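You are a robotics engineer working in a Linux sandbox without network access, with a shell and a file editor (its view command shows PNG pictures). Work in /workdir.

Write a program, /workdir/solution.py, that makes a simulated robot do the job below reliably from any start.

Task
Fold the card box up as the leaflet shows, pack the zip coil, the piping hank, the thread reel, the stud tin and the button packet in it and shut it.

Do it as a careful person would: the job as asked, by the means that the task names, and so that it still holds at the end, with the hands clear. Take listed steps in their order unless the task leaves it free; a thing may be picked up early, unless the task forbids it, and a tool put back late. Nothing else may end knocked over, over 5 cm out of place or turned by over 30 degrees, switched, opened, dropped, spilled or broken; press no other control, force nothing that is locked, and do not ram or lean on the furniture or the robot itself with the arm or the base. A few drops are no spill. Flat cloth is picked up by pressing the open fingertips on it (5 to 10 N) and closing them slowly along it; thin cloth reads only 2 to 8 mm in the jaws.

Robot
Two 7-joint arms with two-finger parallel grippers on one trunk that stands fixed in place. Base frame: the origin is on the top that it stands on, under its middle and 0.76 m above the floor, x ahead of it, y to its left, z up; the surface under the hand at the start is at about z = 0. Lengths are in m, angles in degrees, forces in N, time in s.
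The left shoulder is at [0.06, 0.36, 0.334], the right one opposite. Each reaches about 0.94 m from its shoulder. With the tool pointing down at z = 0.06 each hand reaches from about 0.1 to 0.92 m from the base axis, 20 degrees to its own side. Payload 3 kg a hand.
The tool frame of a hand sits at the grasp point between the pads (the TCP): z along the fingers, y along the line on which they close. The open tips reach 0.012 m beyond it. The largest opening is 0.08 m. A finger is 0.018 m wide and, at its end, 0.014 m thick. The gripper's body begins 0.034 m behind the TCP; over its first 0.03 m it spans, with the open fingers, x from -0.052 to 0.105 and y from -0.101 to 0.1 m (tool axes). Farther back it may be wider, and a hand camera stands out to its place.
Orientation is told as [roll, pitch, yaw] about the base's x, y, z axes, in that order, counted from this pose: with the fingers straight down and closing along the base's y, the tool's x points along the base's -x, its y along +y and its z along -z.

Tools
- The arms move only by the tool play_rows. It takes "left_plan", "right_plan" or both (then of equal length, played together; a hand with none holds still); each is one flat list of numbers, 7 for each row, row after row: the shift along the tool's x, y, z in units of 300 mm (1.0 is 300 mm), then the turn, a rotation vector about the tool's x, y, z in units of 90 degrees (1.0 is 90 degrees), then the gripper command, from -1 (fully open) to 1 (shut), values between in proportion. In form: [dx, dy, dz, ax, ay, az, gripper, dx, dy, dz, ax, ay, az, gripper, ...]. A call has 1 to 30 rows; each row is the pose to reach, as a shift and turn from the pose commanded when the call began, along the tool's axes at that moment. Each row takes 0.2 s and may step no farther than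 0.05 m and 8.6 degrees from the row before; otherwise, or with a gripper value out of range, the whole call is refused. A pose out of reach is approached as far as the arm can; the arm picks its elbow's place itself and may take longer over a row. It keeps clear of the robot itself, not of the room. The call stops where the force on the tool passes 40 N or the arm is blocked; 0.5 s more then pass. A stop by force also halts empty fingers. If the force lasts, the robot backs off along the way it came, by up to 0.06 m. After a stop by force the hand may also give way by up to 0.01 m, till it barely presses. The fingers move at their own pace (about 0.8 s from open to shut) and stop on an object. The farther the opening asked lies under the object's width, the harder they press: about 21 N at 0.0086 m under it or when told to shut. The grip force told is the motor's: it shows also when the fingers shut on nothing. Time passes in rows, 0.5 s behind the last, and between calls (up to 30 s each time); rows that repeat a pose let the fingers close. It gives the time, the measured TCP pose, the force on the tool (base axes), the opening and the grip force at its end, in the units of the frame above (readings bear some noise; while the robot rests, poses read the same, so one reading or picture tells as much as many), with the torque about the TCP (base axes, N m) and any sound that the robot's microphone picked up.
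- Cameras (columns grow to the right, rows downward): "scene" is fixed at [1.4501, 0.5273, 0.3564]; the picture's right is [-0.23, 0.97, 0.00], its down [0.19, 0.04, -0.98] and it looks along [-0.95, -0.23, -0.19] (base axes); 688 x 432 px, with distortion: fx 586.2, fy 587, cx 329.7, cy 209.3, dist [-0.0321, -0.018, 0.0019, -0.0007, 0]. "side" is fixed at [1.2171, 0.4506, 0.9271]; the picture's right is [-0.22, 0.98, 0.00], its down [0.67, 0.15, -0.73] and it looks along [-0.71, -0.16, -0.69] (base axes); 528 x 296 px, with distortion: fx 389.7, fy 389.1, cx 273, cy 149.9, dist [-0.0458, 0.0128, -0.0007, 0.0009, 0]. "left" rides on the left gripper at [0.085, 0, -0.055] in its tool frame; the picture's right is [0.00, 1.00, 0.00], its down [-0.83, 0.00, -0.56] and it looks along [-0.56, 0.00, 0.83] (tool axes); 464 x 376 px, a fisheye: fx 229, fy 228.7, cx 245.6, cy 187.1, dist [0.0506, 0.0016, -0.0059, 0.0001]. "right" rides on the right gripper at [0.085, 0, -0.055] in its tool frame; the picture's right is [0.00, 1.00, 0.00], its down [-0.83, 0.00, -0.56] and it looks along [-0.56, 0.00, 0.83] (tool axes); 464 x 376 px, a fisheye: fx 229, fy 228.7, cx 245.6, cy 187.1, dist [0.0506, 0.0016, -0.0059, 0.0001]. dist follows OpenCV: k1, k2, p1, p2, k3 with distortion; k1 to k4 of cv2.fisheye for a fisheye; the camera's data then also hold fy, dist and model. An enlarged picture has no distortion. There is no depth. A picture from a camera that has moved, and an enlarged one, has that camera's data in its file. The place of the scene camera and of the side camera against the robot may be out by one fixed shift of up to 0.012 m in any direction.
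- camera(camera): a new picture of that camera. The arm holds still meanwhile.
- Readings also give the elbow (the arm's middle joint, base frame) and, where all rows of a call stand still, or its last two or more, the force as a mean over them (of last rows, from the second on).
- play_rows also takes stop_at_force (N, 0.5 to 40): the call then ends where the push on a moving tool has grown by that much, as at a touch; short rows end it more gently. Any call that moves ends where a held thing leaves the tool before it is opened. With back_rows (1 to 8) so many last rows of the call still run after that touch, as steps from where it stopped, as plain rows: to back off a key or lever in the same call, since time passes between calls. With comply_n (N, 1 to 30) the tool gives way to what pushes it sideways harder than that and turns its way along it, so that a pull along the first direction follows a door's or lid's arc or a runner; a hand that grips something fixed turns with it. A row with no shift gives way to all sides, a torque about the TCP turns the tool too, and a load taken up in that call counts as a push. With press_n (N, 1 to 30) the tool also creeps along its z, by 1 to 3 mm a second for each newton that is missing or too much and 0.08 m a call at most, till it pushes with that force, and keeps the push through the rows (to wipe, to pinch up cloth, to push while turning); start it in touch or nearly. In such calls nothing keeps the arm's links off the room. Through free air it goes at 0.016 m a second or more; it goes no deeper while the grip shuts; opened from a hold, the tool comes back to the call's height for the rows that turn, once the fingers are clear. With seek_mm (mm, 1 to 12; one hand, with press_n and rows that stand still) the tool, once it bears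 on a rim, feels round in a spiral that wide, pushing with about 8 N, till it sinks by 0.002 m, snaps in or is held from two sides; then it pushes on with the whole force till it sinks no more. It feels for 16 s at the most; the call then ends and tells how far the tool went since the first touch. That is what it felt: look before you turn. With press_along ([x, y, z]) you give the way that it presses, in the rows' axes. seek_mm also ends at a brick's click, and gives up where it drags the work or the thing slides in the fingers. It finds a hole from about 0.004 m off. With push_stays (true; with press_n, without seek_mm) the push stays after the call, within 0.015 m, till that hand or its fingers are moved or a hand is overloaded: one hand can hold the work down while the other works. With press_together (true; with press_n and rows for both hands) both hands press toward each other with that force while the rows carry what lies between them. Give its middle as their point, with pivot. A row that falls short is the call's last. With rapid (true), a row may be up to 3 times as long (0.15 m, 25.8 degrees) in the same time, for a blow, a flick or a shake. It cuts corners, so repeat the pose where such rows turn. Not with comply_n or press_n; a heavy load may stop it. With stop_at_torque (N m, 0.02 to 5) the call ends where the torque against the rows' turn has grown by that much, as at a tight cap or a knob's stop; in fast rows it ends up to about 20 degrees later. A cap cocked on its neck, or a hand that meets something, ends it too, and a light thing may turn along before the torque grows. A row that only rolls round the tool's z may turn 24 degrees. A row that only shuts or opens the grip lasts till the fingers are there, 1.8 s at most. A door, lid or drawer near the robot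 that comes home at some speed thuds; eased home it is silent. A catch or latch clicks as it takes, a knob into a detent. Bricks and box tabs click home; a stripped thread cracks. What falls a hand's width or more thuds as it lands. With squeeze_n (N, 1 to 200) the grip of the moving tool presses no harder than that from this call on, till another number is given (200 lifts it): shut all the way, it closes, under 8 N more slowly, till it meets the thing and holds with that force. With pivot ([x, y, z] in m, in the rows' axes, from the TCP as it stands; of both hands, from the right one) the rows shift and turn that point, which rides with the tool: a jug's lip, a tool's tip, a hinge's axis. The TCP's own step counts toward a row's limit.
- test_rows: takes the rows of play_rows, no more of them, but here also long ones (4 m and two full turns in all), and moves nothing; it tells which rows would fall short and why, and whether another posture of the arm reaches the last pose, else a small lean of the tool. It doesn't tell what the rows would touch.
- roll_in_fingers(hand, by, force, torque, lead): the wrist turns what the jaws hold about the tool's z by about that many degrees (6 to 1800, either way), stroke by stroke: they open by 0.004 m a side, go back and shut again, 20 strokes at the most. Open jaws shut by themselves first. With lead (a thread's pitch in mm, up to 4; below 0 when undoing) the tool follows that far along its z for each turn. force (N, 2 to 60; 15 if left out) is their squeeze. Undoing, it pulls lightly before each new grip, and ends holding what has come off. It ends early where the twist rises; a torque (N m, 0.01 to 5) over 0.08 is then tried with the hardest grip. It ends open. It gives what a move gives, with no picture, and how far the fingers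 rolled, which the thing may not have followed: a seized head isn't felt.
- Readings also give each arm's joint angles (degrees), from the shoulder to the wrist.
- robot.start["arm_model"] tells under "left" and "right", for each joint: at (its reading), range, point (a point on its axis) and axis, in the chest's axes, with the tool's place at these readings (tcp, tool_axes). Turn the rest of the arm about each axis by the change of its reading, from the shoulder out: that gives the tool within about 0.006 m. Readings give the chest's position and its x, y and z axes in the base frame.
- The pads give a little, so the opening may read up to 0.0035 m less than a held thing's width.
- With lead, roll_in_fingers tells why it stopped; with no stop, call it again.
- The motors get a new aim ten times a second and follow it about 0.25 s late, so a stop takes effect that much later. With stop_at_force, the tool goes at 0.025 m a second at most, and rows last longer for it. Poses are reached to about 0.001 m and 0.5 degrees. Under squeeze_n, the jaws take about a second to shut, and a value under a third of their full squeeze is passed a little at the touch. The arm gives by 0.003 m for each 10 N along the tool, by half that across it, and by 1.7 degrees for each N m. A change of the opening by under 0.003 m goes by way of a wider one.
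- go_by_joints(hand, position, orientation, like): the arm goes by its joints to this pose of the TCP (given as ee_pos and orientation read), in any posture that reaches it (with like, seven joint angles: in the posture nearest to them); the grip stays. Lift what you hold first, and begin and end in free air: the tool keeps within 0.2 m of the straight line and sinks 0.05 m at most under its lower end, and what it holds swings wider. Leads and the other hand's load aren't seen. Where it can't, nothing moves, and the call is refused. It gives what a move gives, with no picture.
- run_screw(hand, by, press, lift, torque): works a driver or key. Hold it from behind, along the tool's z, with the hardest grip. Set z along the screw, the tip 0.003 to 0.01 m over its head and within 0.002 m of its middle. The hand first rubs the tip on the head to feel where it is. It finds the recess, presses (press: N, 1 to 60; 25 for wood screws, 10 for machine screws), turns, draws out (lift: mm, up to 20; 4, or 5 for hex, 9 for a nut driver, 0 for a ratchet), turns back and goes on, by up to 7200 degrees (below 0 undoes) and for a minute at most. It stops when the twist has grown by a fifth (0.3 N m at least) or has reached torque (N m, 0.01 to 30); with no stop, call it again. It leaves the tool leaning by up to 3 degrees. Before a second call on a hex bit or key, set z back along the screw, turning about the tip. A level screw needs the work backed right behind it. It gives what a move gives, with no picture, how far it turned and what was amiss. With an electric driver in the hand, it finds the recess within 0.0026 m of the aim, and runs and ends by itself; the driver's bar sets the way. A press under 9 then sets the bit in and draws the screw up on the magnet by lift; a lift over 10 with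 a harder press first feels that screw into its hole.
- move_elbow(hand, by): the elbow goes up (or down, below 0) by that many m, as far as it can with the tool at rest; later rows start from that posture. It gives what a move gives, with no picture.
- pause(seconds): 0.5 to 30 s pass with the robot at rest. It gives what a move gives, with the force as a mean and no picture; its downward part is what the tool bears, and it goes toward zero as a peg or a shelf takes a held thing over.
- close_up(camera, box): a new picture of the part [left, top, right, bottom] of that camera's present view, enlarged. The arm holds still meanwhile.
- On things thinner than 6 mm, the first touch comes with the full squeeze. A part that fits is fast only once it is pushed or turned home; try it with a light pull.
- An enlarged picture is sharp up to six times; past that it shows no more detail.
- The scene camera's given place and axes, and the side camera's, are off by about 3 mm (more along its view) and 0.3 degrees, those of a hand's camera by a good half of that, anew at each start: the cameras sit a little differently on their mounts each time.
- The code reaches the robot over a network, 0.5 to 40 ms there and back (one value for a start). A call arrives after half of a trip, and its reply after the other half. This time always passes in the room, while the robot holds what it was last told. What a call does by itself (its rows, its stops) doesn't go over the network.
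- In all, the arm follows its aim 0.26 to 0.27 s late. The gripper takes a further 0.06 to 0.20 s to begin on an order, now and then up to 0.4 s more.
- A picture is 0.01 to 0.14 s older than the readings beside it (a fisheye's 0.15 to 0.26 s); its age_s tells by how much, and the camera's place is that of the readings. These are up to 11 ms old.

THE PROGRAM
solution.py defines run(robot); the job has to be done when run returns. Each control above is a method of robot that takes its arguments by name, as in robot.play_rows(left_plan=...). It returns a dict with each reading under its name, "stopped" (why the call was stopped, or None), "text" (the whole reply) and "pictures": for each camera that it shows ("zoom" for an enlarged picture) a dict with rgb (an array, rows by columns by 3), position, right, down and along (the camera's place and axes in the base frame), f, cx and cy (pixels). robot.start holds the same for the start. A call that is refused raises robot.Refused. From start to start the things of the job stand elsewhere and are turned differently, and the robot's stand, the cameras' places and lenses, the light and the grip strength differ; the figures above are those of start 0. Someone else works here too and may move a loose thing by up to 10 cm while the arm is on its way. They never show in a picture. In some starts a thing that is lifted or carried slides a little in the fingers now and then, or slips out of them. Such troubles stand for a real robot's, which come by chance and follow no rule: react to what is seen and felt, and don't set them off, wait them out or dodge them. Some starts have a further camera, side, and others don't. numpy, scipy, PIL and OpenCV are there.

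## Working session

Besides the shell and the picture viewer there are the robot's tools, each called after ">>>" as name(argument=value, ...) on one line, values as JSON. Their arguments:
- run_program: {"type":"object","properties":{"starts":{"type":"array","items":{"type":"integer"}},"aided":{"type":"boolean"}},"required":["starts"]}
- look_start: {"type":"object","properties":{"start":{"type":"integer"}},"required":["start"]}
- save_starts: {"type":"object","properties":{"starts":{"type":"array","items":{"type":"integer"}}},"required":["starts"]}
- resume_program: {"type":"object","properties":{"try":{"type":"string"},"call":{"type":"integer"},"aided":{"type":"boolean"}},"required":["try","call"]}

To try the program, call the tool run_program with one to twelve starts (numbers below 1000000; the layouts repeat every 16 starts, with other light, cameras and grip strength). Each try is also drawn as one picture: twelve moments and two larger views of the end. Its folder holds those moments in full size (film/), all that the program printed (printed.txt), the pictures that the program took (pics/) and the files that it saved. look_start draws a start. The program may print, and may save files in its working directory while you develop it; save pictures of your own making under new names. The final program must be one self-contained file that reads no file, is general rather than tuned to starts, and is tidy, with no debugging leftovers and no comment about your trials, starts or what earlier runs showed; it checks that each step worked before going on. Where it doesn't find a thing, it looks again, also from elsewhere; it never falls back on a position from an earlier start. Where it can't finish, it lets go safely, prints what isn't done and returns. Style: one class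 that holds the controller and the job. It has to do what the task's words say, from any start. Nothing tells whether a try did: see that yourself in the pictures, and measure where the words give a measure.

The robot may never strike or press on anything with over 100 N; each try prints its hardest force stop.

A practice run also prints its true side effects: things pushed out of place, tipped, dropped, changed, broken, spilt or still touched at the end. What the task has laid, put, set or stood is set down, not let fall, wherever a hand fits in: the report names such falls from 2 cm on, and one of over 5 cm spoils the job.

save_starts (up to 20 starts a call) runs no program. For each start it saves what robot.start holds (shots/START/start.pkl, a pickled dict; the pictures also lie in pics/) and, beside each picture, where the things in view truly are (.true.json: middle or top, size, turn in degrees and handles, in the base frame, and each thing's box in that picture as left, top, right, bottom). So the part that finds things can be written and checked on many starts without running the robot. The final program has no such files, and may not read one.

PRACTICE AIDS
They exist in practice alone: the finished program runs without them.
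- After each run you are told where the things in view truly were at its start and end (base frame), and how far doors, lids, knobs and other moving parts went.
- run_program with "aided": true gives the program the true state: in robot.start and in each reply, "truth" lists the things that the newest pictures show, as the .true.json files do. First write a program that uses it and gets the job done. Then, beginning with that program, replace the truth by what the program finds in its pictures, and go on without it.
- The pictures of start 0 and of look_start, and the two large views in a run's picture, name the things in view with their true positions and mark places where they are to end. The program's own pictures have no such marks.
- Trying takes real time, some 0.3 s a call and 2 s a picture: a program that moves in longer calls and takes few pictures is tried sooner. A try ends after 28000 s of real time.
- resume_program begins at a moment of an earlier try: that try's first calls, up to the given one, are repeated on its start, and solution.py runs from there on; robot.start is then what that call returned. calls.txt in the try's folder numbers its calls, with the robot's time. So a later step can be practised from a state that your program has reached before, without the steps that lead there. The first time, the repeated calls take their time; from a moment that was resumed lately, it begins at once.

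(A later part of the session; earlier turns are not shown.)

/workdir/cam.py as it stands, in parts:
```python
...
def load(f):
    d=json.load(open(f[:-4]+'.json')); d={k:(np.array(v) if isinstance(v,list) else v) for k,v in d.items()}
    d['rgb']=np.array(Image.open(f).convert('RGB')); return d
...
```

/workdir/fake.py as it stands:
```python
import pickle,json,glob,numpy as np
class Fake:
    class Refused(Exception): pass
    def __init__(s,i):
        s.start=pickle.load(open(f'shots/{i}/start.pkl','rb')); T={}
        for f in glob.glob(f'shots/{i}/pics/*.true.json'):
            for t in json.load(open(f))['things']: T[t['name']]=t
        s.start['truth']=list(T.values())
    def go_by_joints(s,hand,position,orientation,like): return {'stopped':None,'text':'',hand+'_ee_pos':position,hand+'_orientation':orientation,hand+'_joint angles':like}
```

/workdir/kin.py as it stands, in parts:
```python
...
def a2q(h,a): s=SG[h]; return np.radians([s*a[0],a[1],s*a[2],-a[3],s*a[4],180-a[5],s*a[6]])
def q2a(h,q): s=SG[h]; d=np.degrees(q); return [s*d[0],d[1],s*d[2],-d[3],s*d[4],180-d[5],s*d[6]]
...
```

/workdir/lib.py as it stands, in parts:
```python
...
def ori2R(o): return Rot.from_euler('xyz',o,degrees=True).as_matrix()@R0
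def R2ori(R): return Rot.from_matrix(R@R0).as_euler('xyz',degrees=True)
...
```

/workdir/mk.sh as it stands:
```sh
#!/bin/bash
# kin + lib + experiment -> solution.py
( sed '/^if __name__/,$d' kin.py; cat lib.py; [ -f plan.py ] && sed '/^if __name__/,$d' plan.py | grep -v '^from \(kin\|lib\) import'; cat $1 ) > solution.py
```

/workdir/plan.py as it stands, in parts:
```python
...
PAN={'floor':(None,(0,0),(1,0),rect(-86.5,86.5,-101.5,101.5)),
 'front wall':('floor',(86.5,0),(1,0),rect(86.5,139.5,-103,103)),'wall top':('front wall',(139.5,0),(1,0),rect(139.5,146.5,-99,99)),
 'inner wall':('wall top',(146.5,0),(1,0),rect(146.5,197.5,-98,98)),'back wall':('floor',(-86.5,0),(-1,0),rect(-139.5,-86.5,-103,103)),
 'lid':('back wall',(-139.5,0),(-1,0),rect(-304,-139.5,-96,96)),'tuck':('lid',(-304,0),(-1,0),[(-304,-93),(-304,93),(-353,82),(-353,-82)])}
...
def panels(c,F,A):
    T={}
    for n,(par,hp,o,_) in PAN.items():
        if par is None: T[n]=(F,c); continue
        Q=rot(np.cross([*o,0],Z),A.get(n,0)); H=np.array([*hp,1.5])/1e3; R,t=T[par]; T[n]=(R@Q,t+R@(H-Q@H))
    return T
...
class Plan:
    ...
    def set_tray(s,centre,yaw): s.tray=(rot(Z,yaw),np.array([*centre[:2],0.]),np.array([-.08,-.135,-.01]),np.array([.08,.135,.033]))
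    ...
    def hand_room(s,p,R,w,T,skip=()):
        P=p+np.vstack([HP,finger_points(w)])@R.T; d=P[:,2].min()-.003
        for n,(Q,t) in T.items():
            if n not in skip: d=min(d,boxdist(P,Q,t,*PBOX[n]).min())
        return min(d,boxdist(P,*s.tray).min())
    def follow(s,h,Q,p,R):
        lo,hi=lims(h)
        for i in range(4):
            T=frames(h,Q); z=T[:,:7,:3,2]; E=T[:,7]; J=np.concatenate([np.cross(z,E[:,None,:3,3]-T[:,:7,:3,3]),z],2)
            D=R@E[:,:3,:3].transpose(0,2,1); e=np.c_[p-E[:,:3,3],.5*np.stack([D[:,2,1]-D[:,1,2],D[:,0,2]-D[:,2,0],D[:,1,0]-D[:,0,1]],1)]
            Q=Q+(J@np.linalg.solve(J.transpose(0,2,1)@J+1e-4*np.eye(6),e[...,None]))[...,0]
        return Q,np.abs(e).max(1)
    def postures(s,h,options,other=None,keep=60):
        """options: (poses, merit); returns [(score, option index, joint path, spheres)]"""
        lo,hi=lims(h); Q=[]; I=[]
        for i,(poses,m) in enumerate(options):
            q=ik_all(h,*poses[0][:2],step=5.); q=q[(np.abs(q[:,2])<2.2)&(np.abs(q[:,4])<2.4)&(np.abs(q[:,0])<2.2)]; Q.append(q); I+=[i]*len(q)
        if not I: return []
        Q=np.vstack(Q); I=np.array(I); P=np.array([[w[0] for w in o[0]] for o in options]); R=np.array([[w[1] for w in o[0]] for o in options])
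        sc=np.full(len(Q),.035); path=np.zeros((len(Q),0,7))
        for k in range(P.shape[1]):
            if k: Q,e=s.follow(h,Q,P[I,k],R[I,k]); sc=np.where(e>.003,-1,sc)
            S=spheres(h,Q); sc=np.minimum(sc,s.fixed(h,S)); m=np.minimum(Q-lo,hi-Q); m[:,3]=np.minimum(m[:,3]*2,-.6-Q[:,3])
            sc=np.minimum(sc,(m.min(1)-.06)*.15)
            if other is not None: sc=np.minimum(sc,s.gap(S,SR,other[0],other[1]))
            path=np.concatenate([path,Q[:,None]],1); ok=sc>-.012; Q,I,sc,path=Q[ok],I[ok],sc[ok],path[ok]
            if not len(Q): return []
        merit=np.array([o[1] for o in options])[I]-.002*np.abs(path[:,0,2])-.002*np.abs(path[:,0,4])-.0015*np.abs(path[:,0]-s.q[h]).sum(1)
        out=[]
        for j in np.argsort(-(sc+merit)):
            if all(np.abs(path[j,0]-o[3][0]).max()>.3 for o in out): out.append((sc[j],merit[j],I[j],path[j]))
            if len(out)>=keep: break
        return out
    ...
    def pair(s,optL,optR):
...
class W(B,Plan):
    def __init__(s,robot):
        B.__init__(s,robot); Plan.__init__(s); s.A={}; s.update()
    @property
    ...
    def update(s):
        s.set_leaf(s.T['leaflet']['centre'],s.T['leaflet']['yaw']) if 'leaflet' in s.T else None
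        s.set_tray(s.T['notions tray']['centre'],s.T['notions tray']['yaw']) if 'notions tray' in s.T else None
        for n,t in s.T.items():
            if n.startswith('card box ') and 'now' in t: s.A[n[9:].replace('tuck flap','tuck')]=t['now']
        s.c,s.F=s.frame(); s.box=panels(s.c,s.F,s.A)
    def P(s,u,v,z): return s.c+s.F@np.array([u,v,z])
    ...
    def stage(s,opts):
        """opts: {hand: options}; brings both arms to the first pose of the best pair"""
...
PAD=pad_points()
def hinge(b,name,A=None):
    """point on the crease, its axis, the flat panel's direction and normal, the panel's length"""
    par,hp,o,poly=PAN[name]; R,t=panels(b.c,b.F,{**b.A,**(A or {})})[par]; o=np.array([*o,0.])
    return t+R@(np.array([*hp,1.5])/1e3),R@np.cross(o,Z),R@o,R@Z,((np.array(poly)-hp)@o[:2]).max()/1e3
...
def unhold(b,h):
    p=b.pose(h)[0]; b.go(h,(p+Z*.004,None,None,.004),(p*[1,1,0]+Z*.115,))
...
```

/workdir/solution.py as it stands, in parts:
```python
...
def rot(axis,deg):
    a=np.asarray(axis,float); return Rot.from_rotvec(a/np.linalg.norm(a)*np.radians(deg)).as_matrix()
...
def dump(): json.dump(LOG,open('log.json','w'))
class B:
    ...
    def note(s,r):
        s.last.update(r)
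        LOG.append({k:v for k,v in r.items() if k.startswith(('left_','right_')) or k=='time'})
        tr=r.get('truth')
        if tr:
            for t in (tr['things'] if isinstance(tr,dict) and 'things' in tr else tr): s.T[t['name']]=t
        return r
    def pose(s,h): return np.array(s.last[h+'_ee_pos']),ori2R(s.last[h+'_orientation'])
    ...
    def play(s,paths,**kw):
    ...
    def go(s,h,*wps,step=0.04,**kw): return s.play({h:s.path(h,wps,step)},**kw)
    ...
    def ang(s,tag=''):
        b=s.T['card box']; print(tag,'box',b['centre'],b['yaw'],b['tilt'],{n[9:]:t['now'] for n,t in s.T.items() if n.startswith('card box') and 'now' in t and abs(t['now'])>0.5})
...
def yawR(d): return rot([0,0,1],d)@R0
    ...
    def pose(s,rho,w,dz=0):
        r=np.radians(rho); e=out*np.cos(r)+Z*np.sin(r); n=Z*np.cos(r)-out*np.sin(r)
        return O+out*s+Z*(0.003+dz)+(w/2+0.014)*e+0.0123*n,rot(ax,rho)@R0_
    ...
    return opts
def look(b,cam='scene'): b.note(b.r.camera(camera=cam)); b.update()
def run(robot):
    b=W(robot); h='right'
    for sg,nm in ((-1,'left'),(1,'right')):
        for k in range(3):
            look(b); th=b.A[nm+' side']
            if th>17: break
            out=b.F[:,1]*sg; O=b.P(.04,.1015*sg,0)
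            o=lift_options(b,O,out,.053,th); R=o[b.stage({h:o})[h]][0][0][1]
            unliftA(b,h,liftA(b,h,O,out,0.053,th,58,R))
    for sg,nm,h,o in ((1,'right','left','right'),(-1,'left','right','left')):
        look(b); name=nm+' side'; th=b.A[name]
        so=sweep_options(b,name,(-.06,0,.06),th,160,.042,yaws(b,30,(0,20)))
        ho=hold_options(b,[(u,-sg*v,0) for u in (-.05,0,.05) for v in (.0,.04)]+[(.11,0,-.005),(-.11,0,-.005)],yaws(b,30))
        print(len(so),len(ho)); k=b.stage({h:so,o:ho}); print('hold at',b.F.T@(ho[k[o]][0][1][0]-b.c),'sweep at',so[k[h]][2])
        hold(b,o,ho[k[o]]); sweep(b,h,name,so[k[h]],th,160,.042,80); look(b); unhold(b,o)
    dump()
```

```bash
cd /workdir; cat runs/026_start7/printed.txt | head -60; cat runs/026_start7/calls.txt | head -5
```

```text
stage clear 0.027 {'left': [-0.0, 0.0, -0.0], 'right': [-0.0, 0.0, 17.0]} 0.0s
  pressed s 15.3 z 13.8 rho -1.6 Fs 6.2 Fz 19.2 T -0.26 w 0.079 0.1
  closed s 14.6 z 14.0 rho -1.7 Fs 3.4 Fz 19.0 T -0.34 w 0.0756 12.0
  rolled s 4.4 z 24.5 rho 14.9 Fs -4.9 Fz 12.1 T -0.51 w 0.0543 0.1
 box [0.266, 0.221, 0.002] 107.0 0 {'left side': 2.7}
  rolled s -3.3 z 30.8 rho 33.8 Fs 2.3 Fz 8.0 T -0.12 w 0.0384 0.0
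 box [0.268, 0.215, 0.002] 107.0 0 {'left side': 2.7}
released box [0.265, 0.225, 0.002] 108.0 0 {'left side': 2.8}
stage clear 0.027 {'left': [-0.0, -0.0, -0.0], 'right': [-0.0, 0.0, 18.0]} 0.1s
  pressed s 15.4 z 13.8 rho -1.6 Fs 5.4 Fz 20.7 T -0.24 w 0.0782 0.1
STOP stopped in row 1 (right hand): the force on the tool passed its limit at 40 N (the reading
  closed s 15.4 z 14.2 rho -2.0 Fs 0.1 Fz -0.2 T 0.02 w 0.0696 0.2
  rolled s 8.2 z 25.5 rho 17.1 Fs -1.2 Fz 0.2 T 0.01 w 0.0398 0.1
 box [0.265, 0.225, 0.002] 108.0 0 {'left side': 5.6}
  rolled s -4.6 z 35.6 rho 34.9 Fs -0.4 Fz 0.0 T -0.01 w 0.0398 0.1
 box [0.265, 0.225, 0.002] 108.0 0 {'left side': 5.6}
released box [0.264, 0.231, 0.002] 108.0 0 {'left side': 5.5}
stage clear 0.026 {'left': [-0.0, -0.0, -0.0], 'right': [0.0, -0.0, 18.0]} 0.1s
  pressed s 16.5 z 13.8 rho -1.6 Fs 6.9 Fz 21.5 T -0.26 w 0.0787 0.1
  closed s 15.2 z 13.7 rho -1.7 Fs 5.6 Fz 20.7 T -0.33 w 0.0733 12.0
  rolled s 9.2 z 24.8 rho 13.6 Fs 5.2 Fz 21.3 T -0.94 w 0.071 12.5
 box [0.265, 0.232, 0.002] 109.0 0 {'left side': 28.6}
  rolled s -2.6 z 35.6 rho 30.5 Fs 6.4 Fz 25.8 T -0.32 w 0.0624 12.6
 box [0.265, 0.232, 0.002] 109.0 0 {'left side': 56.9}
released box [0.258, 0.246, 0.002] 111.0 0 {'left side': 25.1}
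stage clear 0.007 {'left': [-0.0, -0.0, -0.0], 'right': [-0.0, 0.0, -159.0]} 0.1s
  pressed s 17.7 z 14.0 rho -1.6 Fs -5.3 Fz 19.9 T -0.57 w 0.0798 1.2
  closed s 18.0 z 13.8 rho -1.7 Fs -2.4 Fz 18.8 T -0.72 w 0.073 12.3
STOP stopped in row 7 (right hand): the force on the tool passed its limit at 40 N (the reading
  rolled s 13.5 z 26.1 rho 12.1 Fs 1.8 Fz 5.3 T -0.24 w 0.0791 0.2
 box [0.26, 0.247, 0.001] 110.0 0 {'right side': 2.8, 'left side': 25.1}
STOP stopped in row 5 (right hand): the force on the tool passed its limit at 40 N (the reading
  rolled s 3.6 z 29.6 rho 22.5 Fs 1.5 Fz 6.1 T -0.11 w 0.0537 0.0
 box [0.259, 0.253, 0.002] 111.0 0 {'right side': 2.8, 'left side': 25.0}
released box [0.261, 0.246, 0.002] 110.0 0 {'right side': 2.8, 'left side': 25.0}
stage clear 0.009 {'left': [-0.0, -0.0, -0.0], 'right': [-0.0, 0.0, -160.0]} 0.1s
  pressed s 17.1 z 13.9 rho -1.6 Fs -9.9 Fz 20.3 T -0.54 w 0.0796 1.2
  closed s 18.2 z 13.8 rho -1.4 Fs -0.7 Fz 17.5 T -0.64 w 0.0722 12.2
  rolled s 11.9 z 26.2 rho 15.4 Fs 3.3 Fz 18.8 T -0.85 w 0.0694 13.0
 box [0.261, 0.248, 0.002] 110.0 0 {'right side': 28.9, 'left side': 24.9}
STOP stopped in row 7 (right hand): the force on the tool passed its limit at 40 N (the reading
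  rolled s 5.2 z 33.1 rho 25.5 Fs 0.5 Fz 4.3 T -0.14 w 0.0613 0.1
 box [0.261, 0.248, 0.002] 110.0 0 {'right side': 14.1, 'left side': 24.9, 'right back ear': -0.6}
released box [0.261, 0.244, 0.002] 110.0 0 {'right side': 14.1, 'left side': 24.9, 'right back ear': -0.6}
stage clear 0.012 {'left': [-0.0, -0.0, -0.0], 'right': [0.0, 0.0, -160.0]} 0.1s
  pressed s 15.7 z 13.6 rho -1.6 Fs -7.2 Fz 19.3 T -0.49 w 0.0798 2.1
  closed s 19.1 z 14.4 rho -1.3 Fs 4.4 Fz 16.7 T -0.40 w 0.0645 11.7
  rolled s 13.3 z 24.3 rho 13.4 Fs 5.4 Fz 18.5 T -0.54 w 0.0611 13.3
 box [0.262, 0.245, 0.002] 110.0 0 {'right side': 36.6, 'left side': 24.9, 'right back ear': -0.6}
STOP stopped in row 7 (right hand): the force on the tool passed its limit at 40 N (the reading
  rolled s 7.3 z 31.5 rho 23.1 Fs -1.8 Fz 4.8 T -0.18 w 0.0603 0.1
 box [0.261, 0.233, 0.002] 106.0 0 {'right side': 17.4, 'left side': 24.7, 'right back ear': -0.9}
released box [0.261, 0.23, 0.002] 106.0 0 {'right side': 17.4, 'left side': 24.7, 'right back ear': -0.9}
24 96
Traceback (most recent call last):
  File "solution.py", line 414, in run
1 0.1 s camera
2 1.3 s go_by_joints
3 2.8 s go_by_joints
4 5.1 s play_rows
5 6.2 s play_rows
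```

View /workdir/w/lay.png

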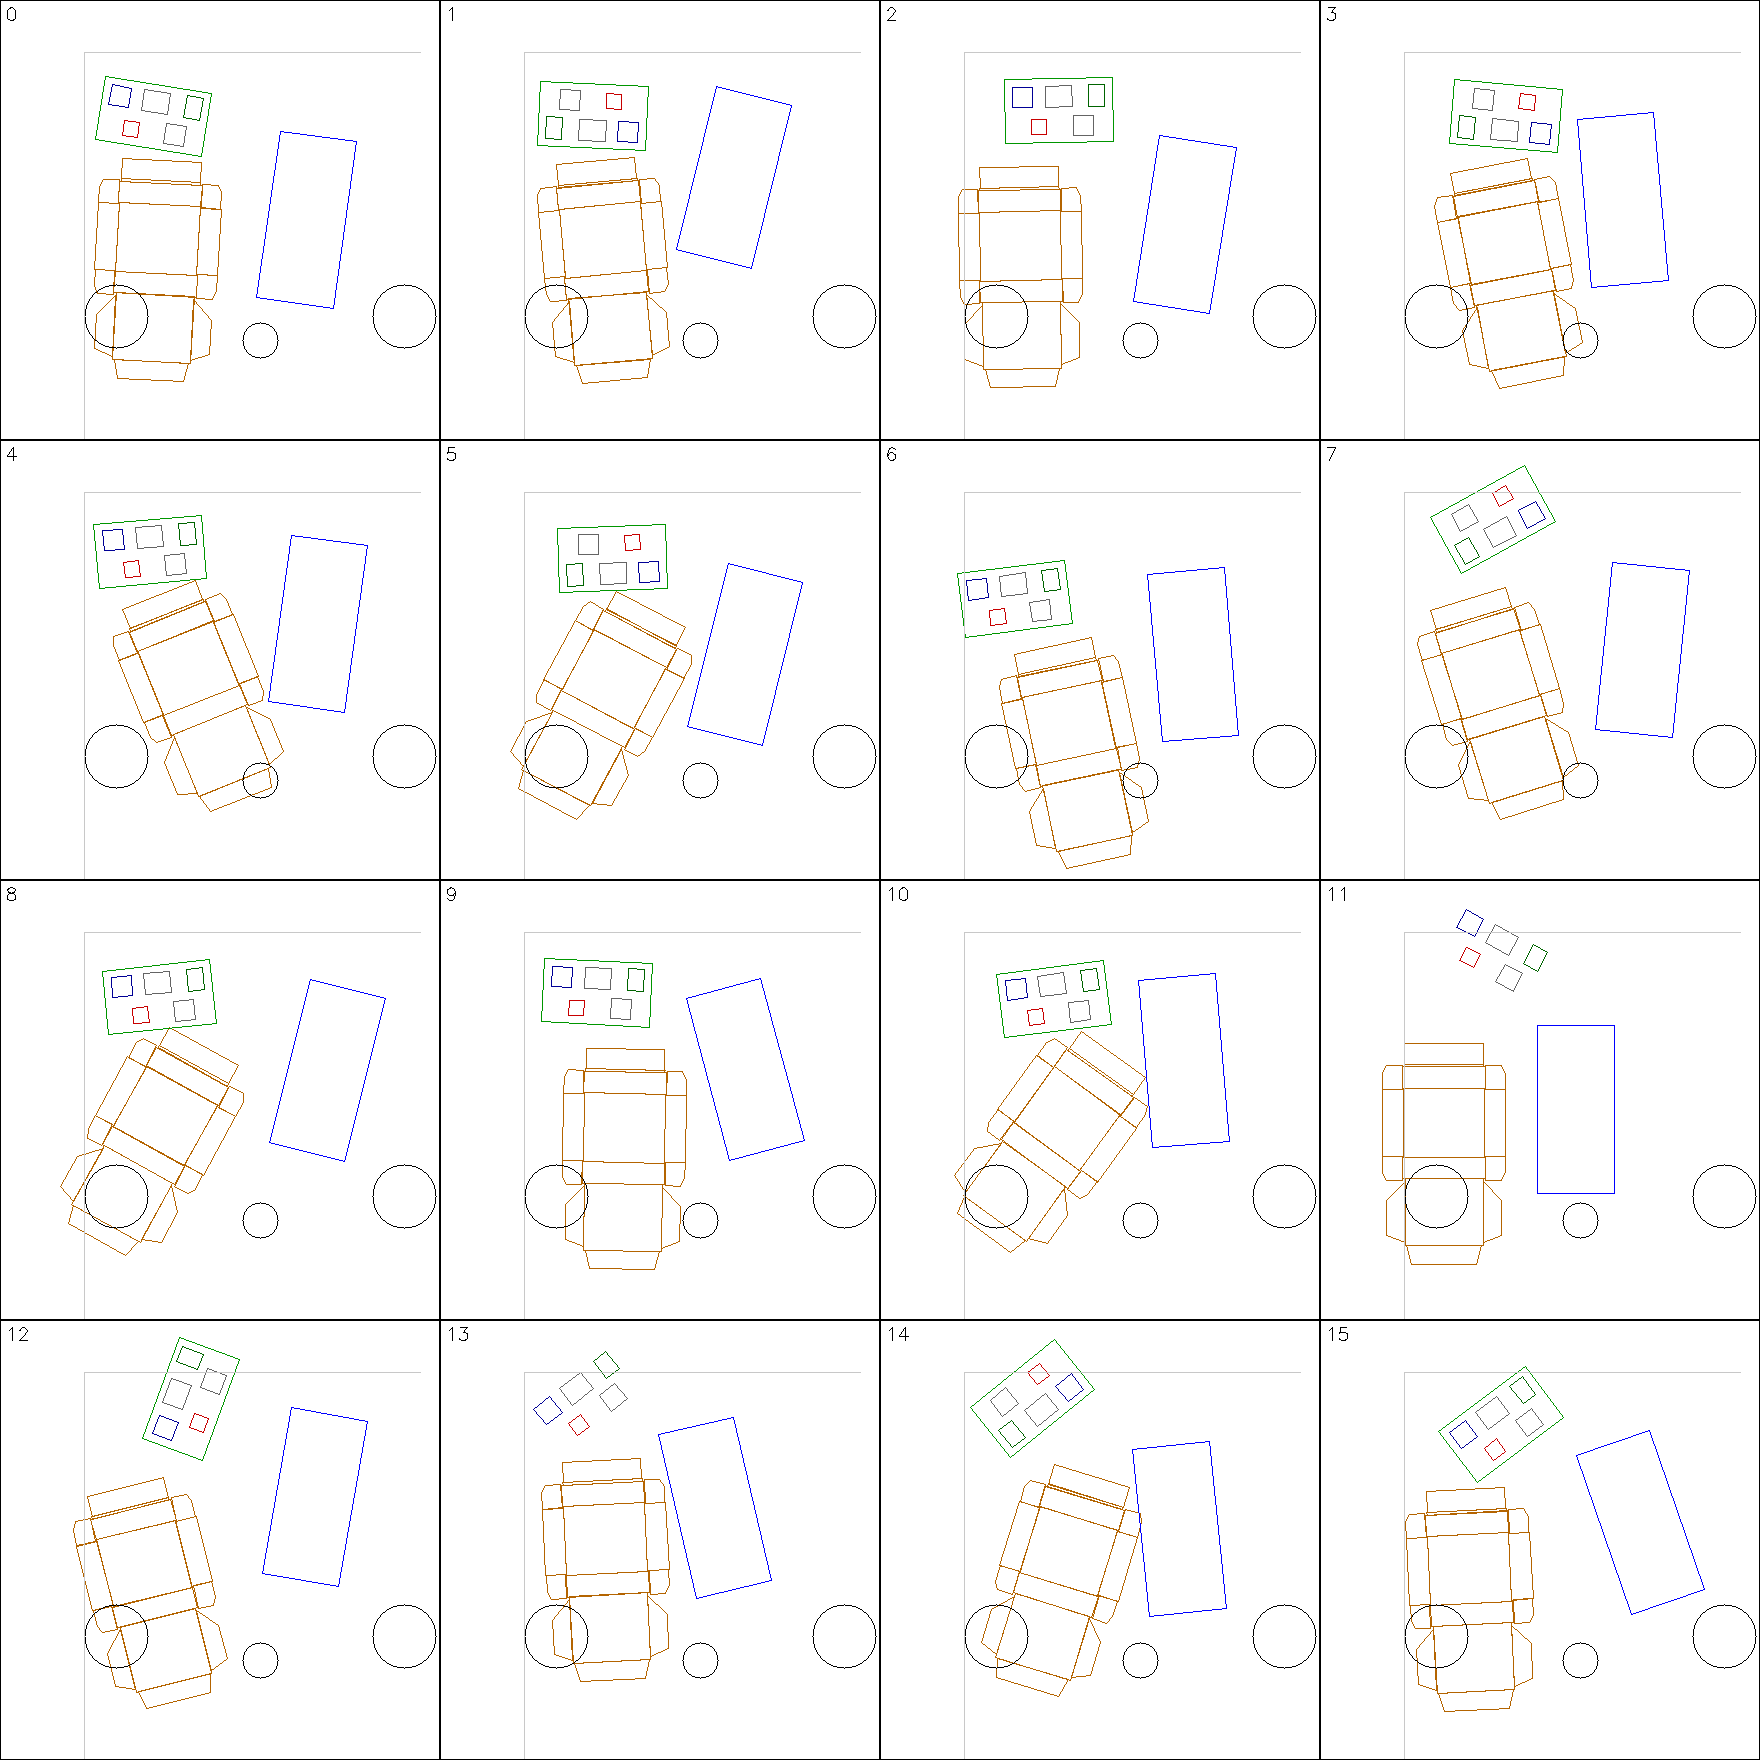

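```bash
cd /workdir; cat lay.py; cat cam.py; cat mont.py
```

```text
import json,glob,pickle,numpy as np,cv2
from PIL import Image
def truth(i):
    T={}
    for f in glob.glob(f'shots/{i}/pics/*.true.json'):
        for t in json.load(open(f))['things']: T[t['name']]=t
    return T
def rect(u0,u1,v0,v1): return [(u0,v0),(u1,v0),(u1,v1),(u0,v1)]
POL=[rect(-86.5,86.5,-101.5,101.5),rect(86.5,139.5,-103,103),rect(139.5,146.5,-99,99),rect(146.5,197.5,-98,98),rect(-139.5,-86.5,-103,103),rect(-307,-139.5,-97.5,97.5),[(-307,-93),(-307,93),(-353,82),(-353,-82)]]
for s in(1,-1):
    POL+=[rect(-83.5,83.5,s*101.5,s*154.5),[(-146,s*97.5),(-299,s*97.5),(-281,s*143.5),(-195,s*143.5)]]
    for e in(1,-1): POL.append([(e*83.5,s*104.5),(e*143,s*104.5),(e*143,s*143),(e*124,s*153),(e*83.5,s*153)])
if __name__=='__main__':
  ims=[]
  for i in range(16):
    T=truth(i); im=np.full((440,440,3),255,np.uint8); S=400
    px=lambda x,y:(int(220-(y-0.1)*S),int(440-(x+0.25)*S))
    b=T['card box']; a=np.radians(b['yaw']-90); c=b['centre']
    for P in POL:
        q=[px(c[0]+(u*np.cos(a)-v*np.sin(a))/1e3,c[1]+(u*np.sin(a)+v*np.cos(a))/1e3) for u,v in P]
        cv2.polylines(im,[np.array(q)],True,(180,100,0),1)
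    for n,col in(('leaflet',(0,0,255)),('notions tray',(0,150,0)),('piping hank',(100,100,100)),('button packet',(0,100,0)),('zip coil',(0,0,150)),('stud tin',(100,100,100)),('thread reel',(200,0,0))):
        if n not in T: continue
        t=T[n]; a=np.radians(t['yaw']); c=t['centre']; w,h=t['size'][:2]
        q=[px(c[0]+u*np.cos(a)-v*np.sin(a),c[1]+u*np.sin(a)+v*np.cos(a)) for u,v in rect(-w/2,w/2,-h/2,h/2)]
        cv2.polylines(im,[np.array(q)],True,col,1)
    for y in(0.36,-0.36): cv2.circle(im,px(0.06,y),int(0.08*S),(0,0,0),1)
    cv2.circle(im,px(0,0),int(0.045*S),(0,0,0),1)
    cv2.line(im,px(-0.25,0.44),px(0.72,0.44),(200,200,200));cv2.line(im,px(0.72,-0.4),px(0.72,0.44),(200,200,200))
    cv2.putText(im,str(i),(5,20),0,0.6,(0,0,0),1); cv2.rectangle(im,(0,0),(439,439),(0,0,0))
    ims.append(im)
    print(i,b['centre'][:2],b['yaw']-90,'tray',T.get('notions tray',{}).get('centre'),T.get('notions tray',{}).get('yaw'),'leaf',T.get('leaflet',{}).get('centre'),T.get('leaflet',{}).get('yaw'),[n for n in T if not n.startswith(('card','zip','pip','thread','stud','button','leaf','notions'))])
  Image.fromarray(np.vstack([np.hstack(ims[k*4:k*4+4]) for k in range(4)])).save('w/lay.png')
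import numpy as np, cv2, json, glob
from PIL import Image
def load(f):
    d=json.load(open(f[:-4]+'.json')); d={k:(np.array(v) if isinstance(v,list) else v) for k,v in d.items()}
    d['rgb']=np.array(Image.open(f).convert('RGB')); return d
def project(pic,P):
    d=np.asarray(P,float)-pic['position']
    x,y,z=d@pic['right'],d@pic['down'],d@pic['along']
    k=pic.get('dist')
    if pic.get('model')=='fisheye':
        r=np.hypot(x,y)+1e-12; t=np.arctan2(r,z); t2=t*t
        s=t*(1+t2*(k[0]+t2*(k[1]+t2*(k[2]+t2*k[3]))))/r; a,b=x*s,y*s
    else:
        z=np.maximum(z,1e-6); a,b=x/z,y/z
        if k is not None:
            r2=np.minimum(a*a+b*b,2); g=1+r2*(k[0]+r2*(k[1]+r2*k[4]))
            a,b=a*g+2*k[2]*a*b+k[3]*(r2+2*a*a),b*g+k[2]*(r2+2*b*b)+2*k[3]*a*b
    return np.stack([pic['f']*a+pic['cx'],pic.get('fy',pic['f'])*b+pic['cy']],-1)
def ortho(pic,c,yaw,us,vs,z):
    a=np.radians(yaw);U,V=np.meshgrid(us,vs)
    P=np.stack([c[0]+U*np.cos(a)-V*np.sin(a),c[1]+U*np.sin(a)+V*np.cos(a),np.full_like(U,z)],-1)
    px=project(pic,P).astype(np.float32)
    h,w=pic['rgb'].shape[:2]
    ok=(px[...,0]>=0)&(px[...,0]<w-1)&(px[...,1]>=0)&(px[...,1]<h-1)
    return cv2.remap(pic['rgb'],px[...,0],px[...,1],cv2.INTER_LINEAR),ok
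import sys,glob
from PIL import Image,ImageDraw
def mont(fs,out,cols=3,scale=1.0):
    ims=[Image.open(f).convert('RGB') for f in fs]
    ims=[m.resize((int(m.width*scale),int(m.height*scale)),Image.LANCZOS) for m in ims]
    w=max(m.width for m in ims);h=max(m.height for m in ims)
    W=Image.new('RGB',(w*cols,h*((len(ims)+cols-1)//cols)))
    for i,m in enumerate(ims):
        ImageDraw.Draw(m).text((3,3),fs[i].split('/')[-1][:-4],fill=(255,255,0))
        W.paste(m,((i%cols)*w,(i//cols)*h))
    W.save(out)
if __name__=='__main__':
    mont(sys.argv[3:],'w/m.png',int(sys.argv[1]),float(sys.argv[2]))
```

```bash
cd /workdir; python3 - <<'EOF'
s=open('plan.py').read()
s=s.replace("for i,(poses,m) in enumerate(options):","for i,(poses,*_) in enumerate(options):")
s+='''
def look(b,cam='scene'): b.note(b.r.camera(camera=cam)); b.update()
def leans(b,yaws=range(0,360,30),pitches=(0,),rolls=(0,)):
    return [(b.F@yawR(y)@rot([0,1,0],p)@rot([1,0,0],r),np.hypot(p,r)) for y in yaws for p in pitches for r in rolls]
def push_to(b,h,d,N,k=3500.,most=.004,tol=1.5,n=7):
    for i in range(n):
        f=-np.array(b.last[h+'_force'])@d
        if abs(f-N)<tol: break
        b.go(h,(b.cmd[h][0]+d*np.clip((N-f)/k,-most,most),),step=0.002)
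    return f
def hold_opts(b,places,orients,Ts):
    opts=[]
    for R,tl in orients:
        X=PAD@R.T; low=X[X[:,2]<X[:,2].min()+.001].mean(0); low[2]=X[:,2].min()
        for u,v,m in places:
            p=b.P(u,v,.003)-low; room=min(b.hand_room(p,R,0,T) for T in Ts)
            if room>.004: opts.append(([(p*[1,1,0]+Z*.115,R),(p,R)],m+min(room,.01)-tl*.0002))
    return opts
def hold2(b,h,opt,N=22):
    p,R=opt[0][1]; b.go(h,(None,R,1),(p+Z*.015,R),(p-Z*.001,None,None,.005),squeeze_n=200); push_to(b,h,-Z,N,2500,.005,2)
'''
open('plan.py','w').write(s)
EOF
cat > e.py <<'EOF'
def edge_pose(b,name,R,al,t,dz=0.,gap=0.):
    H,ax,d0,n0,L=hinge(b,name); X=PAD[PAD[:,2]>-.006]@R.T; t=np.radians(t)
    return (H+ax*al)*[1,1,0]+d0*(L*np.cos(t)+.0015*np.sin(t)-(X@d0).min()+gap)+Z*(dz-X[:,2].min())
def lift_opts(b,name,alongs,orients):
    opts=[]; t0=b.A[name]
    for R,tl in orients:
        for al in alongs:
            p=edge_pose(b,name,R,al,t0,0,.006); q=edge_pose(b,name,R,al,45,.03)
            room=min(b.hand_room(p,R,0,b.box),b.hand_room(q,R,0,panels(b.c,b.F,{**b.A,name:45})))
            if room>.003: opts.append(([(p+Z*.1,R),(p,R),(q,R)],min(room,.01)-tl*.0003,al))
    return opts
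def poke(b,h,o,name,opt,t1,N=15,rows=8):
    R=opt[0][0][1]; al=opt[2]; t0=b.A[name]; H,ax,d0,n0,L=hinge(b,name); p=edge_pose(b,name,R,al,t0,0,.004)
    def rep(tag): print('  ',tag,'F',(b.F.T@b.last[h+'_force']).round(1),'H',(b.F.T@b.last[o+'_force']).round(1),'tip out %.1f z %.1f'%((b.pose(h)[0]-p)@d0*1e3,(b.pose(h)[0]-p)[2]*1e3),end=' '); b.ang()
    b.go(h,(p+Z*.04,R,1),(p+Z*.008,),(p+Z*.001,None,None,.004)); push_to(b,h,-Z,2.5,2500,.001,1.3); rep('down')
    push_to(b,h,-d0,N); rep('in')
    off=b.cmd[h][0]-edge_pose(b,name,R,al,t0); print('   off',(off@d0*1e3).round(1),(off[2]*1e3).round(1))
    ts=np.linspace(t0,t1,rows+1)[1:]
    for part in np.array_split(ts,2):
        b.play({h:[(edge_pose(b,name,R,al,t,L*(np.sin(np.radians(t))-np.sin(np.radians(t0)))+.002)+off,R,1) for t in part]}); rep('up %.0f'%part[-1])
    b.go(h,(b.cmd[h][0]+d0*.02,None,None,.007)); look(b); rep('off')
def run(robot):
    b=W(robot); look(b)
    for sg,nm in ((-1,'left'),(1,'right')):
        name=nm+' side'; lo=lift_opts(b,name,(-.06,0,.06),leans(b,(0,90,180,270)))
        ho=hold_opts(b,[(u,sg*v,v*.2) for u in (-.04,0.02,.07) for v in (.035,0.0)],leans(b,range(0,360,45),(-35,-20,0,20,35)),[b.box,panels(b.c,b.F,{**b.A,name:90})])
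        res=[b.pair(*x) for x in ((lo,ho),(ho,lo))]; print([r and np.round(r[:2],3) for r in res])
        h,o=('left','right') if (res[0] or [-9])[0]>(res[1] or [-9])[0] else ('right','left')
        k=b.stage({h:lo,o:ho}); print(h,'lifts at',lo[k[h]][2],'hold at',(b.F.T@(ho[k[o]][0][1][0]-b.c)).round(3))
        hold2(b,o,ho[k[o]])
        poke(b,h,o,name,lo[k[h]],30); poke(b,h,o,name,lo[k[h]],50,12)
        b.go(h,(b.cmd[h][0]*[1,1,0]+Z*.115,)); unhold(b,o); look(b)
    dump()
EOF
./mk.sh e.py; cat > t.py <<'EOF'
from solution import *
from fake import Fake
import sys
for i in range(16):
    b=W(Fake(i))
    if b.tray is None: b.set_tray((.66,.25),0)
    out=[]
    for sg,nm in ((-1,'left'),(1,'right')):
        name=nm+' side'; b.A.setdefault(name,0); lo=lift_opts(b,name,(-.06,0,.06),leans(b,(0,90,180,270)))
        ho=hold_opts(b,[(u,sg*v,v*.2) for u in (-.04,0.02,.07) for v in (.035,0.0)],leans(b,range(0,360,45),(-35,-20,0,20,35)),[b.box,panels(b.c,b.F,{**b.A,name:90})])
        t=time.time(); res=[b.pair(*x) for x in ((lo,ho),(ho,lo))]; out+=[nm,len(lo),len(ho),[r and round(r[1],3) for r in res],'%.1fs'%(time.time()-t)]
    print(i,*out)
EOF
python3 t.py
```

```text
0 left 12 76 [np.float64(-0.023), np.float64(0.022)] 1.1s right 12 76 [np.float64(0.0), None] 0.3s
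1 left 12 76 [np.float64(-0.023), np.float64(-0.009)] 0.3s right 12 76 [None, None] 0.3s
2 left 12 76 [np.float64(-0.06), np.float64(0.014)] 0.5s right 12 76 [np.float64(-0.009), None] 0.3s
3 left 12 76 [np.float64(-0.023), np.float64(0.003)] 0.4s right 12 76 [None, np.float64(-0.065)] 0.4s
4 left 12 76 [np.float64(0.02), np.float64(0.001)] 0.7s right 12 76 [None, np.float64(-0.058)] 0.4s
5 left 12 76 [np.float64(-0.008), np.float64(0.002)] 0.4s right 12 76 [np.float64(0.014), np.float64(-0.063)] 0.5s
6 left 12 76 [np.float64(-0.037), np.float64(-0.02)] 0.3s right 12 76 [None, None] 0.2s
7 left 12 76 [np.float64(-0.013), np.float64(0.008)] 0.6s right 12 76 [None, np.float64(-0.061)] 0.3s
8 left 12 76 [np.float64(-0.036), np.float64(0.022)] 0.6s right 12 76 [np.float64(0.017), np.float64(-0.069)] 0.4s
9 left 12 76 [np.float64(-0.031), np.float64(0.001)] 0.6s right 12 76 [np.float64(-0.012), np.float64(-0.054)] 0.4s
10 left 12 76 [np.float64(-0.036), np.float64(0.009)] 0.5s right 12 76 [np.float64(0.022), np.float64(-0.072)] 0.6s
11 left 12 76 [np.float64(-0.072), np.float64(0.022)] 0.2s right 12 76 [np.float64(0.016), None] 0.2s
12 left 12 76 [np.float64(-0.031), np.float64(0.022)] 0.5s right 12 76 [None, None] 0.2s
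13 left 12 76 [np.float64(-0.073), np.float64(-0.003)] 0.3s right 12 76 [np.float64(0.024), None] 0.3s
14 left 12 76 [np.float64(-0.035), np.float64(0.002)] 0.4s right 12 76 [np.float64(0.024), np.float64(-0.065)] 0.5s
15 left 12 76 [np.float64(-0.042), np.float64(0.022)] 0.4s right 12 76 [None, None] 0.2s
```

```bash
cd /workdir; sed -i "s/for sg,nm in ((-1,'left'),(1,'right')):/for sg,nm in ((-1,'left'),):/" e.py; ./mk.sh e.py
```

```text
(no output)
```

>>> run_program(starts=[0], aided=true)

```text
start 0: the program crashed; ended at 0 s after 1 calls; force stops 0; side effects: none; picture: runs/027_start0/film.png
truly, at the start (base frame, m): card box middle [0.252, 0.255, 0.002], turned 87.0 degrees; zip coil middle [0.609, 0.349, 0.017], turned 171.0 degrees; card box inside top [0.251, 0.255, 0.003], turned 87.0 degrees; piping hank middle [0.595, 0.26, 0.016], turned 171.0 degrees; thread reel middle [0.528, 0.322, 0.018], turned 171.0 degrees; stud tin middle [0.512, 0.213, 0.015], turned 171.0 degrees; button packet middle [0.58, 0.166, 0.016], turned 171.0 degrees; card box right front ear middle [0.371, 0.377, 0.002], turned to -0.0 degrees (shut 90.0, open 0.0); card box right side middle [0.258, 0.383, 0.002], turned to 0.0 degrees (shut 90.0, open 0.0); card box left front ear middle [0.359, 0.122, 0.002], turned to -0.0 degrees (shut 90.0, open 0.0); card box inner wall middle [0.425, 0.247, 0.002], turned to -0.0 degrees (shut 90.0, open 0.0); card box wall top middle [0.395, 0.248, 0.002], turned to -0.0 degrees (shut 90.0, open 0.0); card box front wall middle [0.366, 0.249, 0.002], turned to -0.0 degrees (shut 90.0, open 0.0); leaflet middle [0.301, -0.117, 0.133], turned 172.0 degrees; notions tray middle [0.559, 0.266, 0.006],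 turned 171.0 degrees; card box right back ear middle [0.146, 0.388, 0.002], turned to 0.0 degrees (shut 90.0, open 0.0)
truly, at the end (base frame, m): card box middle [0.252, 0.255, 0.002], turned 87.0 degrees; zip coil middle [0.609, 0.349, 0.017], turned 171.0 degrees; card box inside top [0.251, 0.255, 0.003], turned 87.0 degrees; piping hank middle [0.595, 0.26, 0.016], turned 171.0 degrees; thread reel middle [0.528, 0.322, 0.018], turned 171.0 degrees; stud tin middle [0.512, 0.213, 0.015], turned 171.0 degrees; button packet middle [0.58, 0.166, 0.016], turned 171.0 degrees; card box right front ear middle [0.371, 0.377, 0.002], turned to -0.0 degrees (shut 90.0, open 0.0); card box right side middle [0.258, 0.383, 0.002], turned to 0.0 degrees (shut 90.0, open 0.0); card box left front ear middle [0.359, 0.122, 0.002], turned to -0.0 degrees (shut 90.0, open 0.0); card box inner wall middle [0.425, 0.247, 0.002], turned to -0.0 degrees (shut 90.0, open 0.0); card box wall top middle [0.395, 0.248, 0.002], turned to -0.0 degrees (shut 90.0, open 0.0); card box front wall middle [0.366, 0.249, 0.002], turned to -0.0 degrees (shut 90.0, open 0.0); leaflet middle [0.301, -0.117, 0.133], turned 172.0 degrees; notions tray middle [0.559, 0.266, 0.006], turned 171.0 degrees; card box right back ear middle [0.146, 0.388, 0.002], turned to 0.0 degrees (shut 90.0, open 0.0)
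truly, parts that move: card box right front ear turns from 90 (shut) to 0 (open) degrees: -0 at the start, -0 to -0 on the way, -0 at the end; card box right side turns from 90 (shut) to 0 (open) degrees: 0 at the start, 0 to 0 on the way, 0 at the end; card box left front ear turns from 90 (shut) to 0 (open) degrees: -0 at the start, -0 to -0 on the way, -0 at the end; card box inner wall turns from 90 (shut) to 0 (open) degrees: -0 at the start, -0 to -0 on the way, -0 at the end; card box wall top turns from 90 (shut) to 0 (open) degrees: -0 at the start, -0 to -0 on the way, -0 at the end; card box front wall turns from 90 (shut) to 0 (open) degrees: -0 at the start, -0 to -0 on the way, -0 at the end; card box right back ear turns from 90 (shut) to 0 (open) degrees: 0 at the start, 0 to 0 on the way, 0 at the end
Traceback (most recent call last):
  File "solution.py", line 438, in run
    name=nm+' side'; lo=lift_opts(b,name,(-.06,0,.06),leans(b,(0,90,180,270)))
                        ~~~~~~~~~^^^^^^^^^^^^^^^^^^^^^^^^^^^^^^^^^^^^^^^^^^^^^
  File "solution.py", line 418, in lift_opts
    opts=[]; t0=b.A[name]
                ~~~^^^^^^
KeyError: 'left side'
```

```bash
cd /workdir; cat > fake.py <<'EOF'
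import pickle,json,glob,numpy as np
import kin
from lib import ori2R,R2ori,Rot
class Fake:
    class Refused(Exception): pass
    def __init__(s,i):
        s.start=pickle.load(open(f'shots/{i}/start.pkl','rb')); T={}
        for f in glob.glob(f'shots/{i}/pics/*.true.json'):
            for t in json.load(open(f))['things']: T[t['name']]=t
        s.start['truth']=list(T.values()); s.st={k:v for k,v in s.start.items() if k!='truth'}; s.st['stopped']=None; s.st['text']=''
    def go_by_joints(s,hand,position,orientation,like):
        s.st.update({hand+'_ee_pos':position,hand+'_orientation':orientation,hand+'_joint angles':like}); return dict(s.st)
    def play_rows(s,**k):
        for h in ('left','right'):
            if h+'_plan' not in k: continue
            rows=np.array(k[h+'_plan']).reshape(-1,7); assert 0<len(rows)<=30
            d=np.diff(np.vstack([np.zeros(7),rows]),axis=0); assert np.linalg.norm(d[:,:3],axis=1).max()*.3<=.05 and np.linalg.norm(d[:,3:6],axis=1).max()*90<=8.6,'step too long'
            p=np.array(s.st[h+'_ee_pos']); R=ori2R(s.st[h+'_orientation']); q=kin.a2q(h,s.st[h+'_joint angles'])
            for r in rows:
                P=p+R@r[:3]*.3; Q=R@Rot.from_rotvec(r[3:6]*np.pi/2).as_matrix(); q,e=kin.follow(h,q,P,Q)
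            if e>.002: print('FAKE out of reach',h,e)
            s.st.update({h+'_ee_pos':P.round(4).tolist(),h+'_orientation':R2ori(Q).round(2).tolist(),h+'_joint angles':kin.q2a(h,q),h+'_grip_width':(1-rows[-1,6])*.04})
        return dict(s.st)
    def camera(s,**k): return dict(s.st)
    close_up=pause=camera
if __name__=='__main__':
    import sys,solution
    solution.run(Fake(int(sys.argv[1])))
EOF
python3 - <<'EOF'
s=open('/workdir/plan.py').read()
s=s.replace("s.A={}; s.update()","s.A={n:0. for n in PAN}; s.set_tray((.68,.25),0); s.update()")
s=s.replace("def look(b,cam='scene'): b.note(b.r.camera(camera=cam)); b.update()","def look(b,*cams):\n    for cam in cams or ('scene',): b.note(b.r.camera(camera=cam))\n    b.update()")
open('/workdir/plan.py','w').write(s)
s=open('/workdir/e.py').read()
s=s.replace("look(b); rep('off')","look(b,h); rep('off')").replace("rep('up %.0f'%part[-1])","look(b,h); rep('up %.0f'%part[-1])")
open('/workdir/e.py','w').write(s)
EOF
./mk.sh e.py; python3 fake.py 0 | tail -3
```

```text
   up 25 F [ 0.  -0.2 -0.2] H [-0.2  0.3 -0.5] tip out -28.2 z 18.4  box [0.252, 0.255, 0.002] 87.0 0 {}
   up 50 F [ 0.  -0.2 -0.2] H [-0.2  0.3 -0.5] tip out -41.6 z 36.6  box [0.252, 0.255, 0.002] 87.0 0 {}
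   off F [ 0.  -0.2 -0.2] H [-0.2  0.3 -0.5] tip out -21.6 z 36.6  box [0.252, 0.255, 0.002] 87.0 0 {}
```

>>> run_program(starts=[0], aided=true)

```text
start 0: the program ran to its end; ended at 48 s after 40 calls; force stops 2, the hardest at 40 N; side effects: none; picture: runs/028_start0/film.png
truly, at the start (base frame, m): card box middle [0.252, 0.255, 0.002], turned 87.0 degrees; zip coil middle [0.609, 0.349, 0.017], turned 171.0 degrees; card box inside top [0.251, 0.255, 0.003], turned 87.0 degrees; piping hank middle [0.595, 0.26, 0.016], turned 171.0 degrees; thread reel middle [0.528, 0.322, 0.018], turned 171.0 degrees; stud tin middle [0.512, 0.213, 0.015], turned 171.0 degrees; button packet middle [0.58, 0.166, 0.016], turned 171.0 degrees; card box right front ear middle [0.371, 0.377, 0.002], turned to -0.0 degrees (shut 90.0, open 0.0); card box right side middle [0.258, 0.383, 0.002], turned to 0.0 degrees (shut 90.0, open 0.0); card box left front ear middle [0.359, 0.122, 0.002], turned to -0.0 degrees (shut 90.0, open 0.0); card box inner wall middle [0.425, 0.247, 0.002], turned to -0.0 degrees (shut 90.0, open 0.0); card box wall top middle [0.395, 0.248, 0.002], turned to -0.0 degrees (shut 90.0, open 0.0); card box front wall middle [0.366, 0.249, 0.002], turned to -0.0 degrees (shut 90.0, open 0.0); leaflet middle [0.301, -0.117, 0.133], turned 172.0 degrees; notions tray middle [0.559, 0.266, 0.006], turned 171.0 degrees; card box right back ear middle [0.146, 0.388, 0.002], turned to 0.0 degrees (shut 90.0, open 0.0)
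truly, at the end (base frame, m): card box middle [0.257, 0.29, 0.002], turned 86.0 degrees; zip coil middle [0.609, 0.349, 0.017], turned 171.0 degrees; card box inside top [0.256, 0.291, 0.003], turned 86.0 degrees; piping hank middle [0.595, 0.26, 0.016], turned 171.0 degrees; thread reel middle [0.528, 0.322, 0.018], turned 171.0 degrees; stud tin middle [0.512, 0.213, 0.015], turned 171.0 degrees; button packet middle [0.58, 0.166, 0.016], turned 171.0 degrees; card box left back ear middle [0.136, 0.171, 0.002], turned to 0.0 degrees (shut 90.0, open 0.0); card box left side middle [0.248, 0.163, 0.002], turned to 0.1 degrees (shut 90.0, open 0.0); card box front wall middle [0.37, 0.282, 0.002], turned to 0.0 degrees (shut 90.0, open 0.0); card box wall top middle [0.4, 0.28, 0.002], turned to -0.0 degrees (shut 90.0, open 0.0); card box left front ear middle [0.36, 0.154, 0.002], turned to 0.0 degrees (shut 90.0, open 0.0); card box inner wall middle [0.43, 0.278, 0.002], turned to -0.0 degrees (shut 90.0, open 0.0); card box back wall middle [0.145, 0.299, 0.002], turned to -0.0 degrees (shut 90.0, open 0.0); card box left lid wing middle [0.025, 0.19, 0.002], turned to 0.0 degrees (shut 90.0, open 0.0); card box right front ear middle [0.379, 0.41, 0.002], turned to 0.0 degrees (shut 90.0, open 0.0)
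truly, parts that move: card box right front ear turns from 90 (shut) to 0 (open) degrees: -0 at the start, -0 to -0 on the way, 0 at the end; card box right side turns from 90 (shut) to 0 (open) degrees: 0 at the start, 0 to 0 on the way, 0 at the end; card box left front ear turns from 90 (shut) to 0 (open) degrees: -0 at the start, -0 to -0 on the way, 0 at the end; card box inner wall turns from 90 (shut) to 0 (open) degrees: -0 at the start, -0 to -0 on the way, -0 at the end; card box wall top turns from 90 (shut) to 0 (open) degrees: -0 at the start, -0 to -0 on the way, -0 at the end; card box front wall turns from 90 (shut) to 0 (open) degrees: -0 at the start, -0 to -0 on the way, 0 at the end; card box right back ear turns from 90 (shut) to 0 (open) degrees: 0 at the start, 0 to 0 on the way, 0 at the end; card box left side turns from 90 (shut) to 0 (open) degrees: 0 at the start, 0 to 0.1 on the way, 0.1 at the end
[array([-0.139, -0.023]), array([0.019, 0.022])]
stage clear 0.022 {'left': [0.0, -20.0, -138.0], 'right': [0.0, 0.0, -93.0]} 0.5s
right lifts at 0.06 hold at [ 0.067 -0.003  0.018]
   down F [-0.8 -0.3  2.6] H [-4.9 -1.7 22.1] tip out -1.1 z 0.1  box [0.252, 0.255, 0.002] 87.0 0 {}
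STOP stopped in row 2 (left hand): the force on the tool passed its limit at 40 N (the readings
   in F [ 0.3  0.  -0.2] H [-0.6 -0.5 -0.7] tip out -23.5 z 0.1  box [0.255, 0.273, 0.002] 86.0 0 {}
   off -20.3 0.2
   up 15 F [ 0.3 -0.3 -0.1] H [ 0.1 -0.5  1. ] tip out -25.5 z 15.4  box [0.255, 0.273, 0.002] 86.0 0 {}
   up 30 F [-0.1  0.4  0.2] H [-0.5  0.3  1.6] tip out -49.4 z 28.5  box [0.255, 0.273, 0.002] 86.0 0 {}
   off F [0.5 0.8 0.2] H [-0.7  0.6  1. ] tip out -29.3 z 29.0  box [0.255, 0.273, 0.002] 86.0 0 {}
   down F [-0.7 -0.6  2.3] H [-1.   1.2  1.7] tip out 1.1 z 0.1  box [0.255, 0.273, 0.002] 86.0 0 {}
STOP stopped in row 2 (right hand): the force on the tool passed its limit at 40 N (the reading
   in F [-0.4 -3.2  4.3] H [-0.1 -0.2  0.8] tip out -21.8 z 0.0  box [0.257, 0.29, 0.002] 86.0 0 {}
   off -17.7 0.2
   up 25 F [ 0.5  0.8 -0.1] H [0.3 0.3 0.7] tip out -25.9 z 23.6  box [0.257, 0.29, 0.002] 86.0 0 {}
   up 50 F [ 0.3  0.2 -0.6] H [ 0.2 -0.3  0.3] tip out -57.6 z 42.9  box [0.257, 0.29, 0.002] 86.0 0 {}
   off F [-0.2  0.1  0.4] H [-0.   0.2 -0.3] tip out -35.7 z 44.6  box [0.257, 0.29, 0.002] 86.0 0 {}
```

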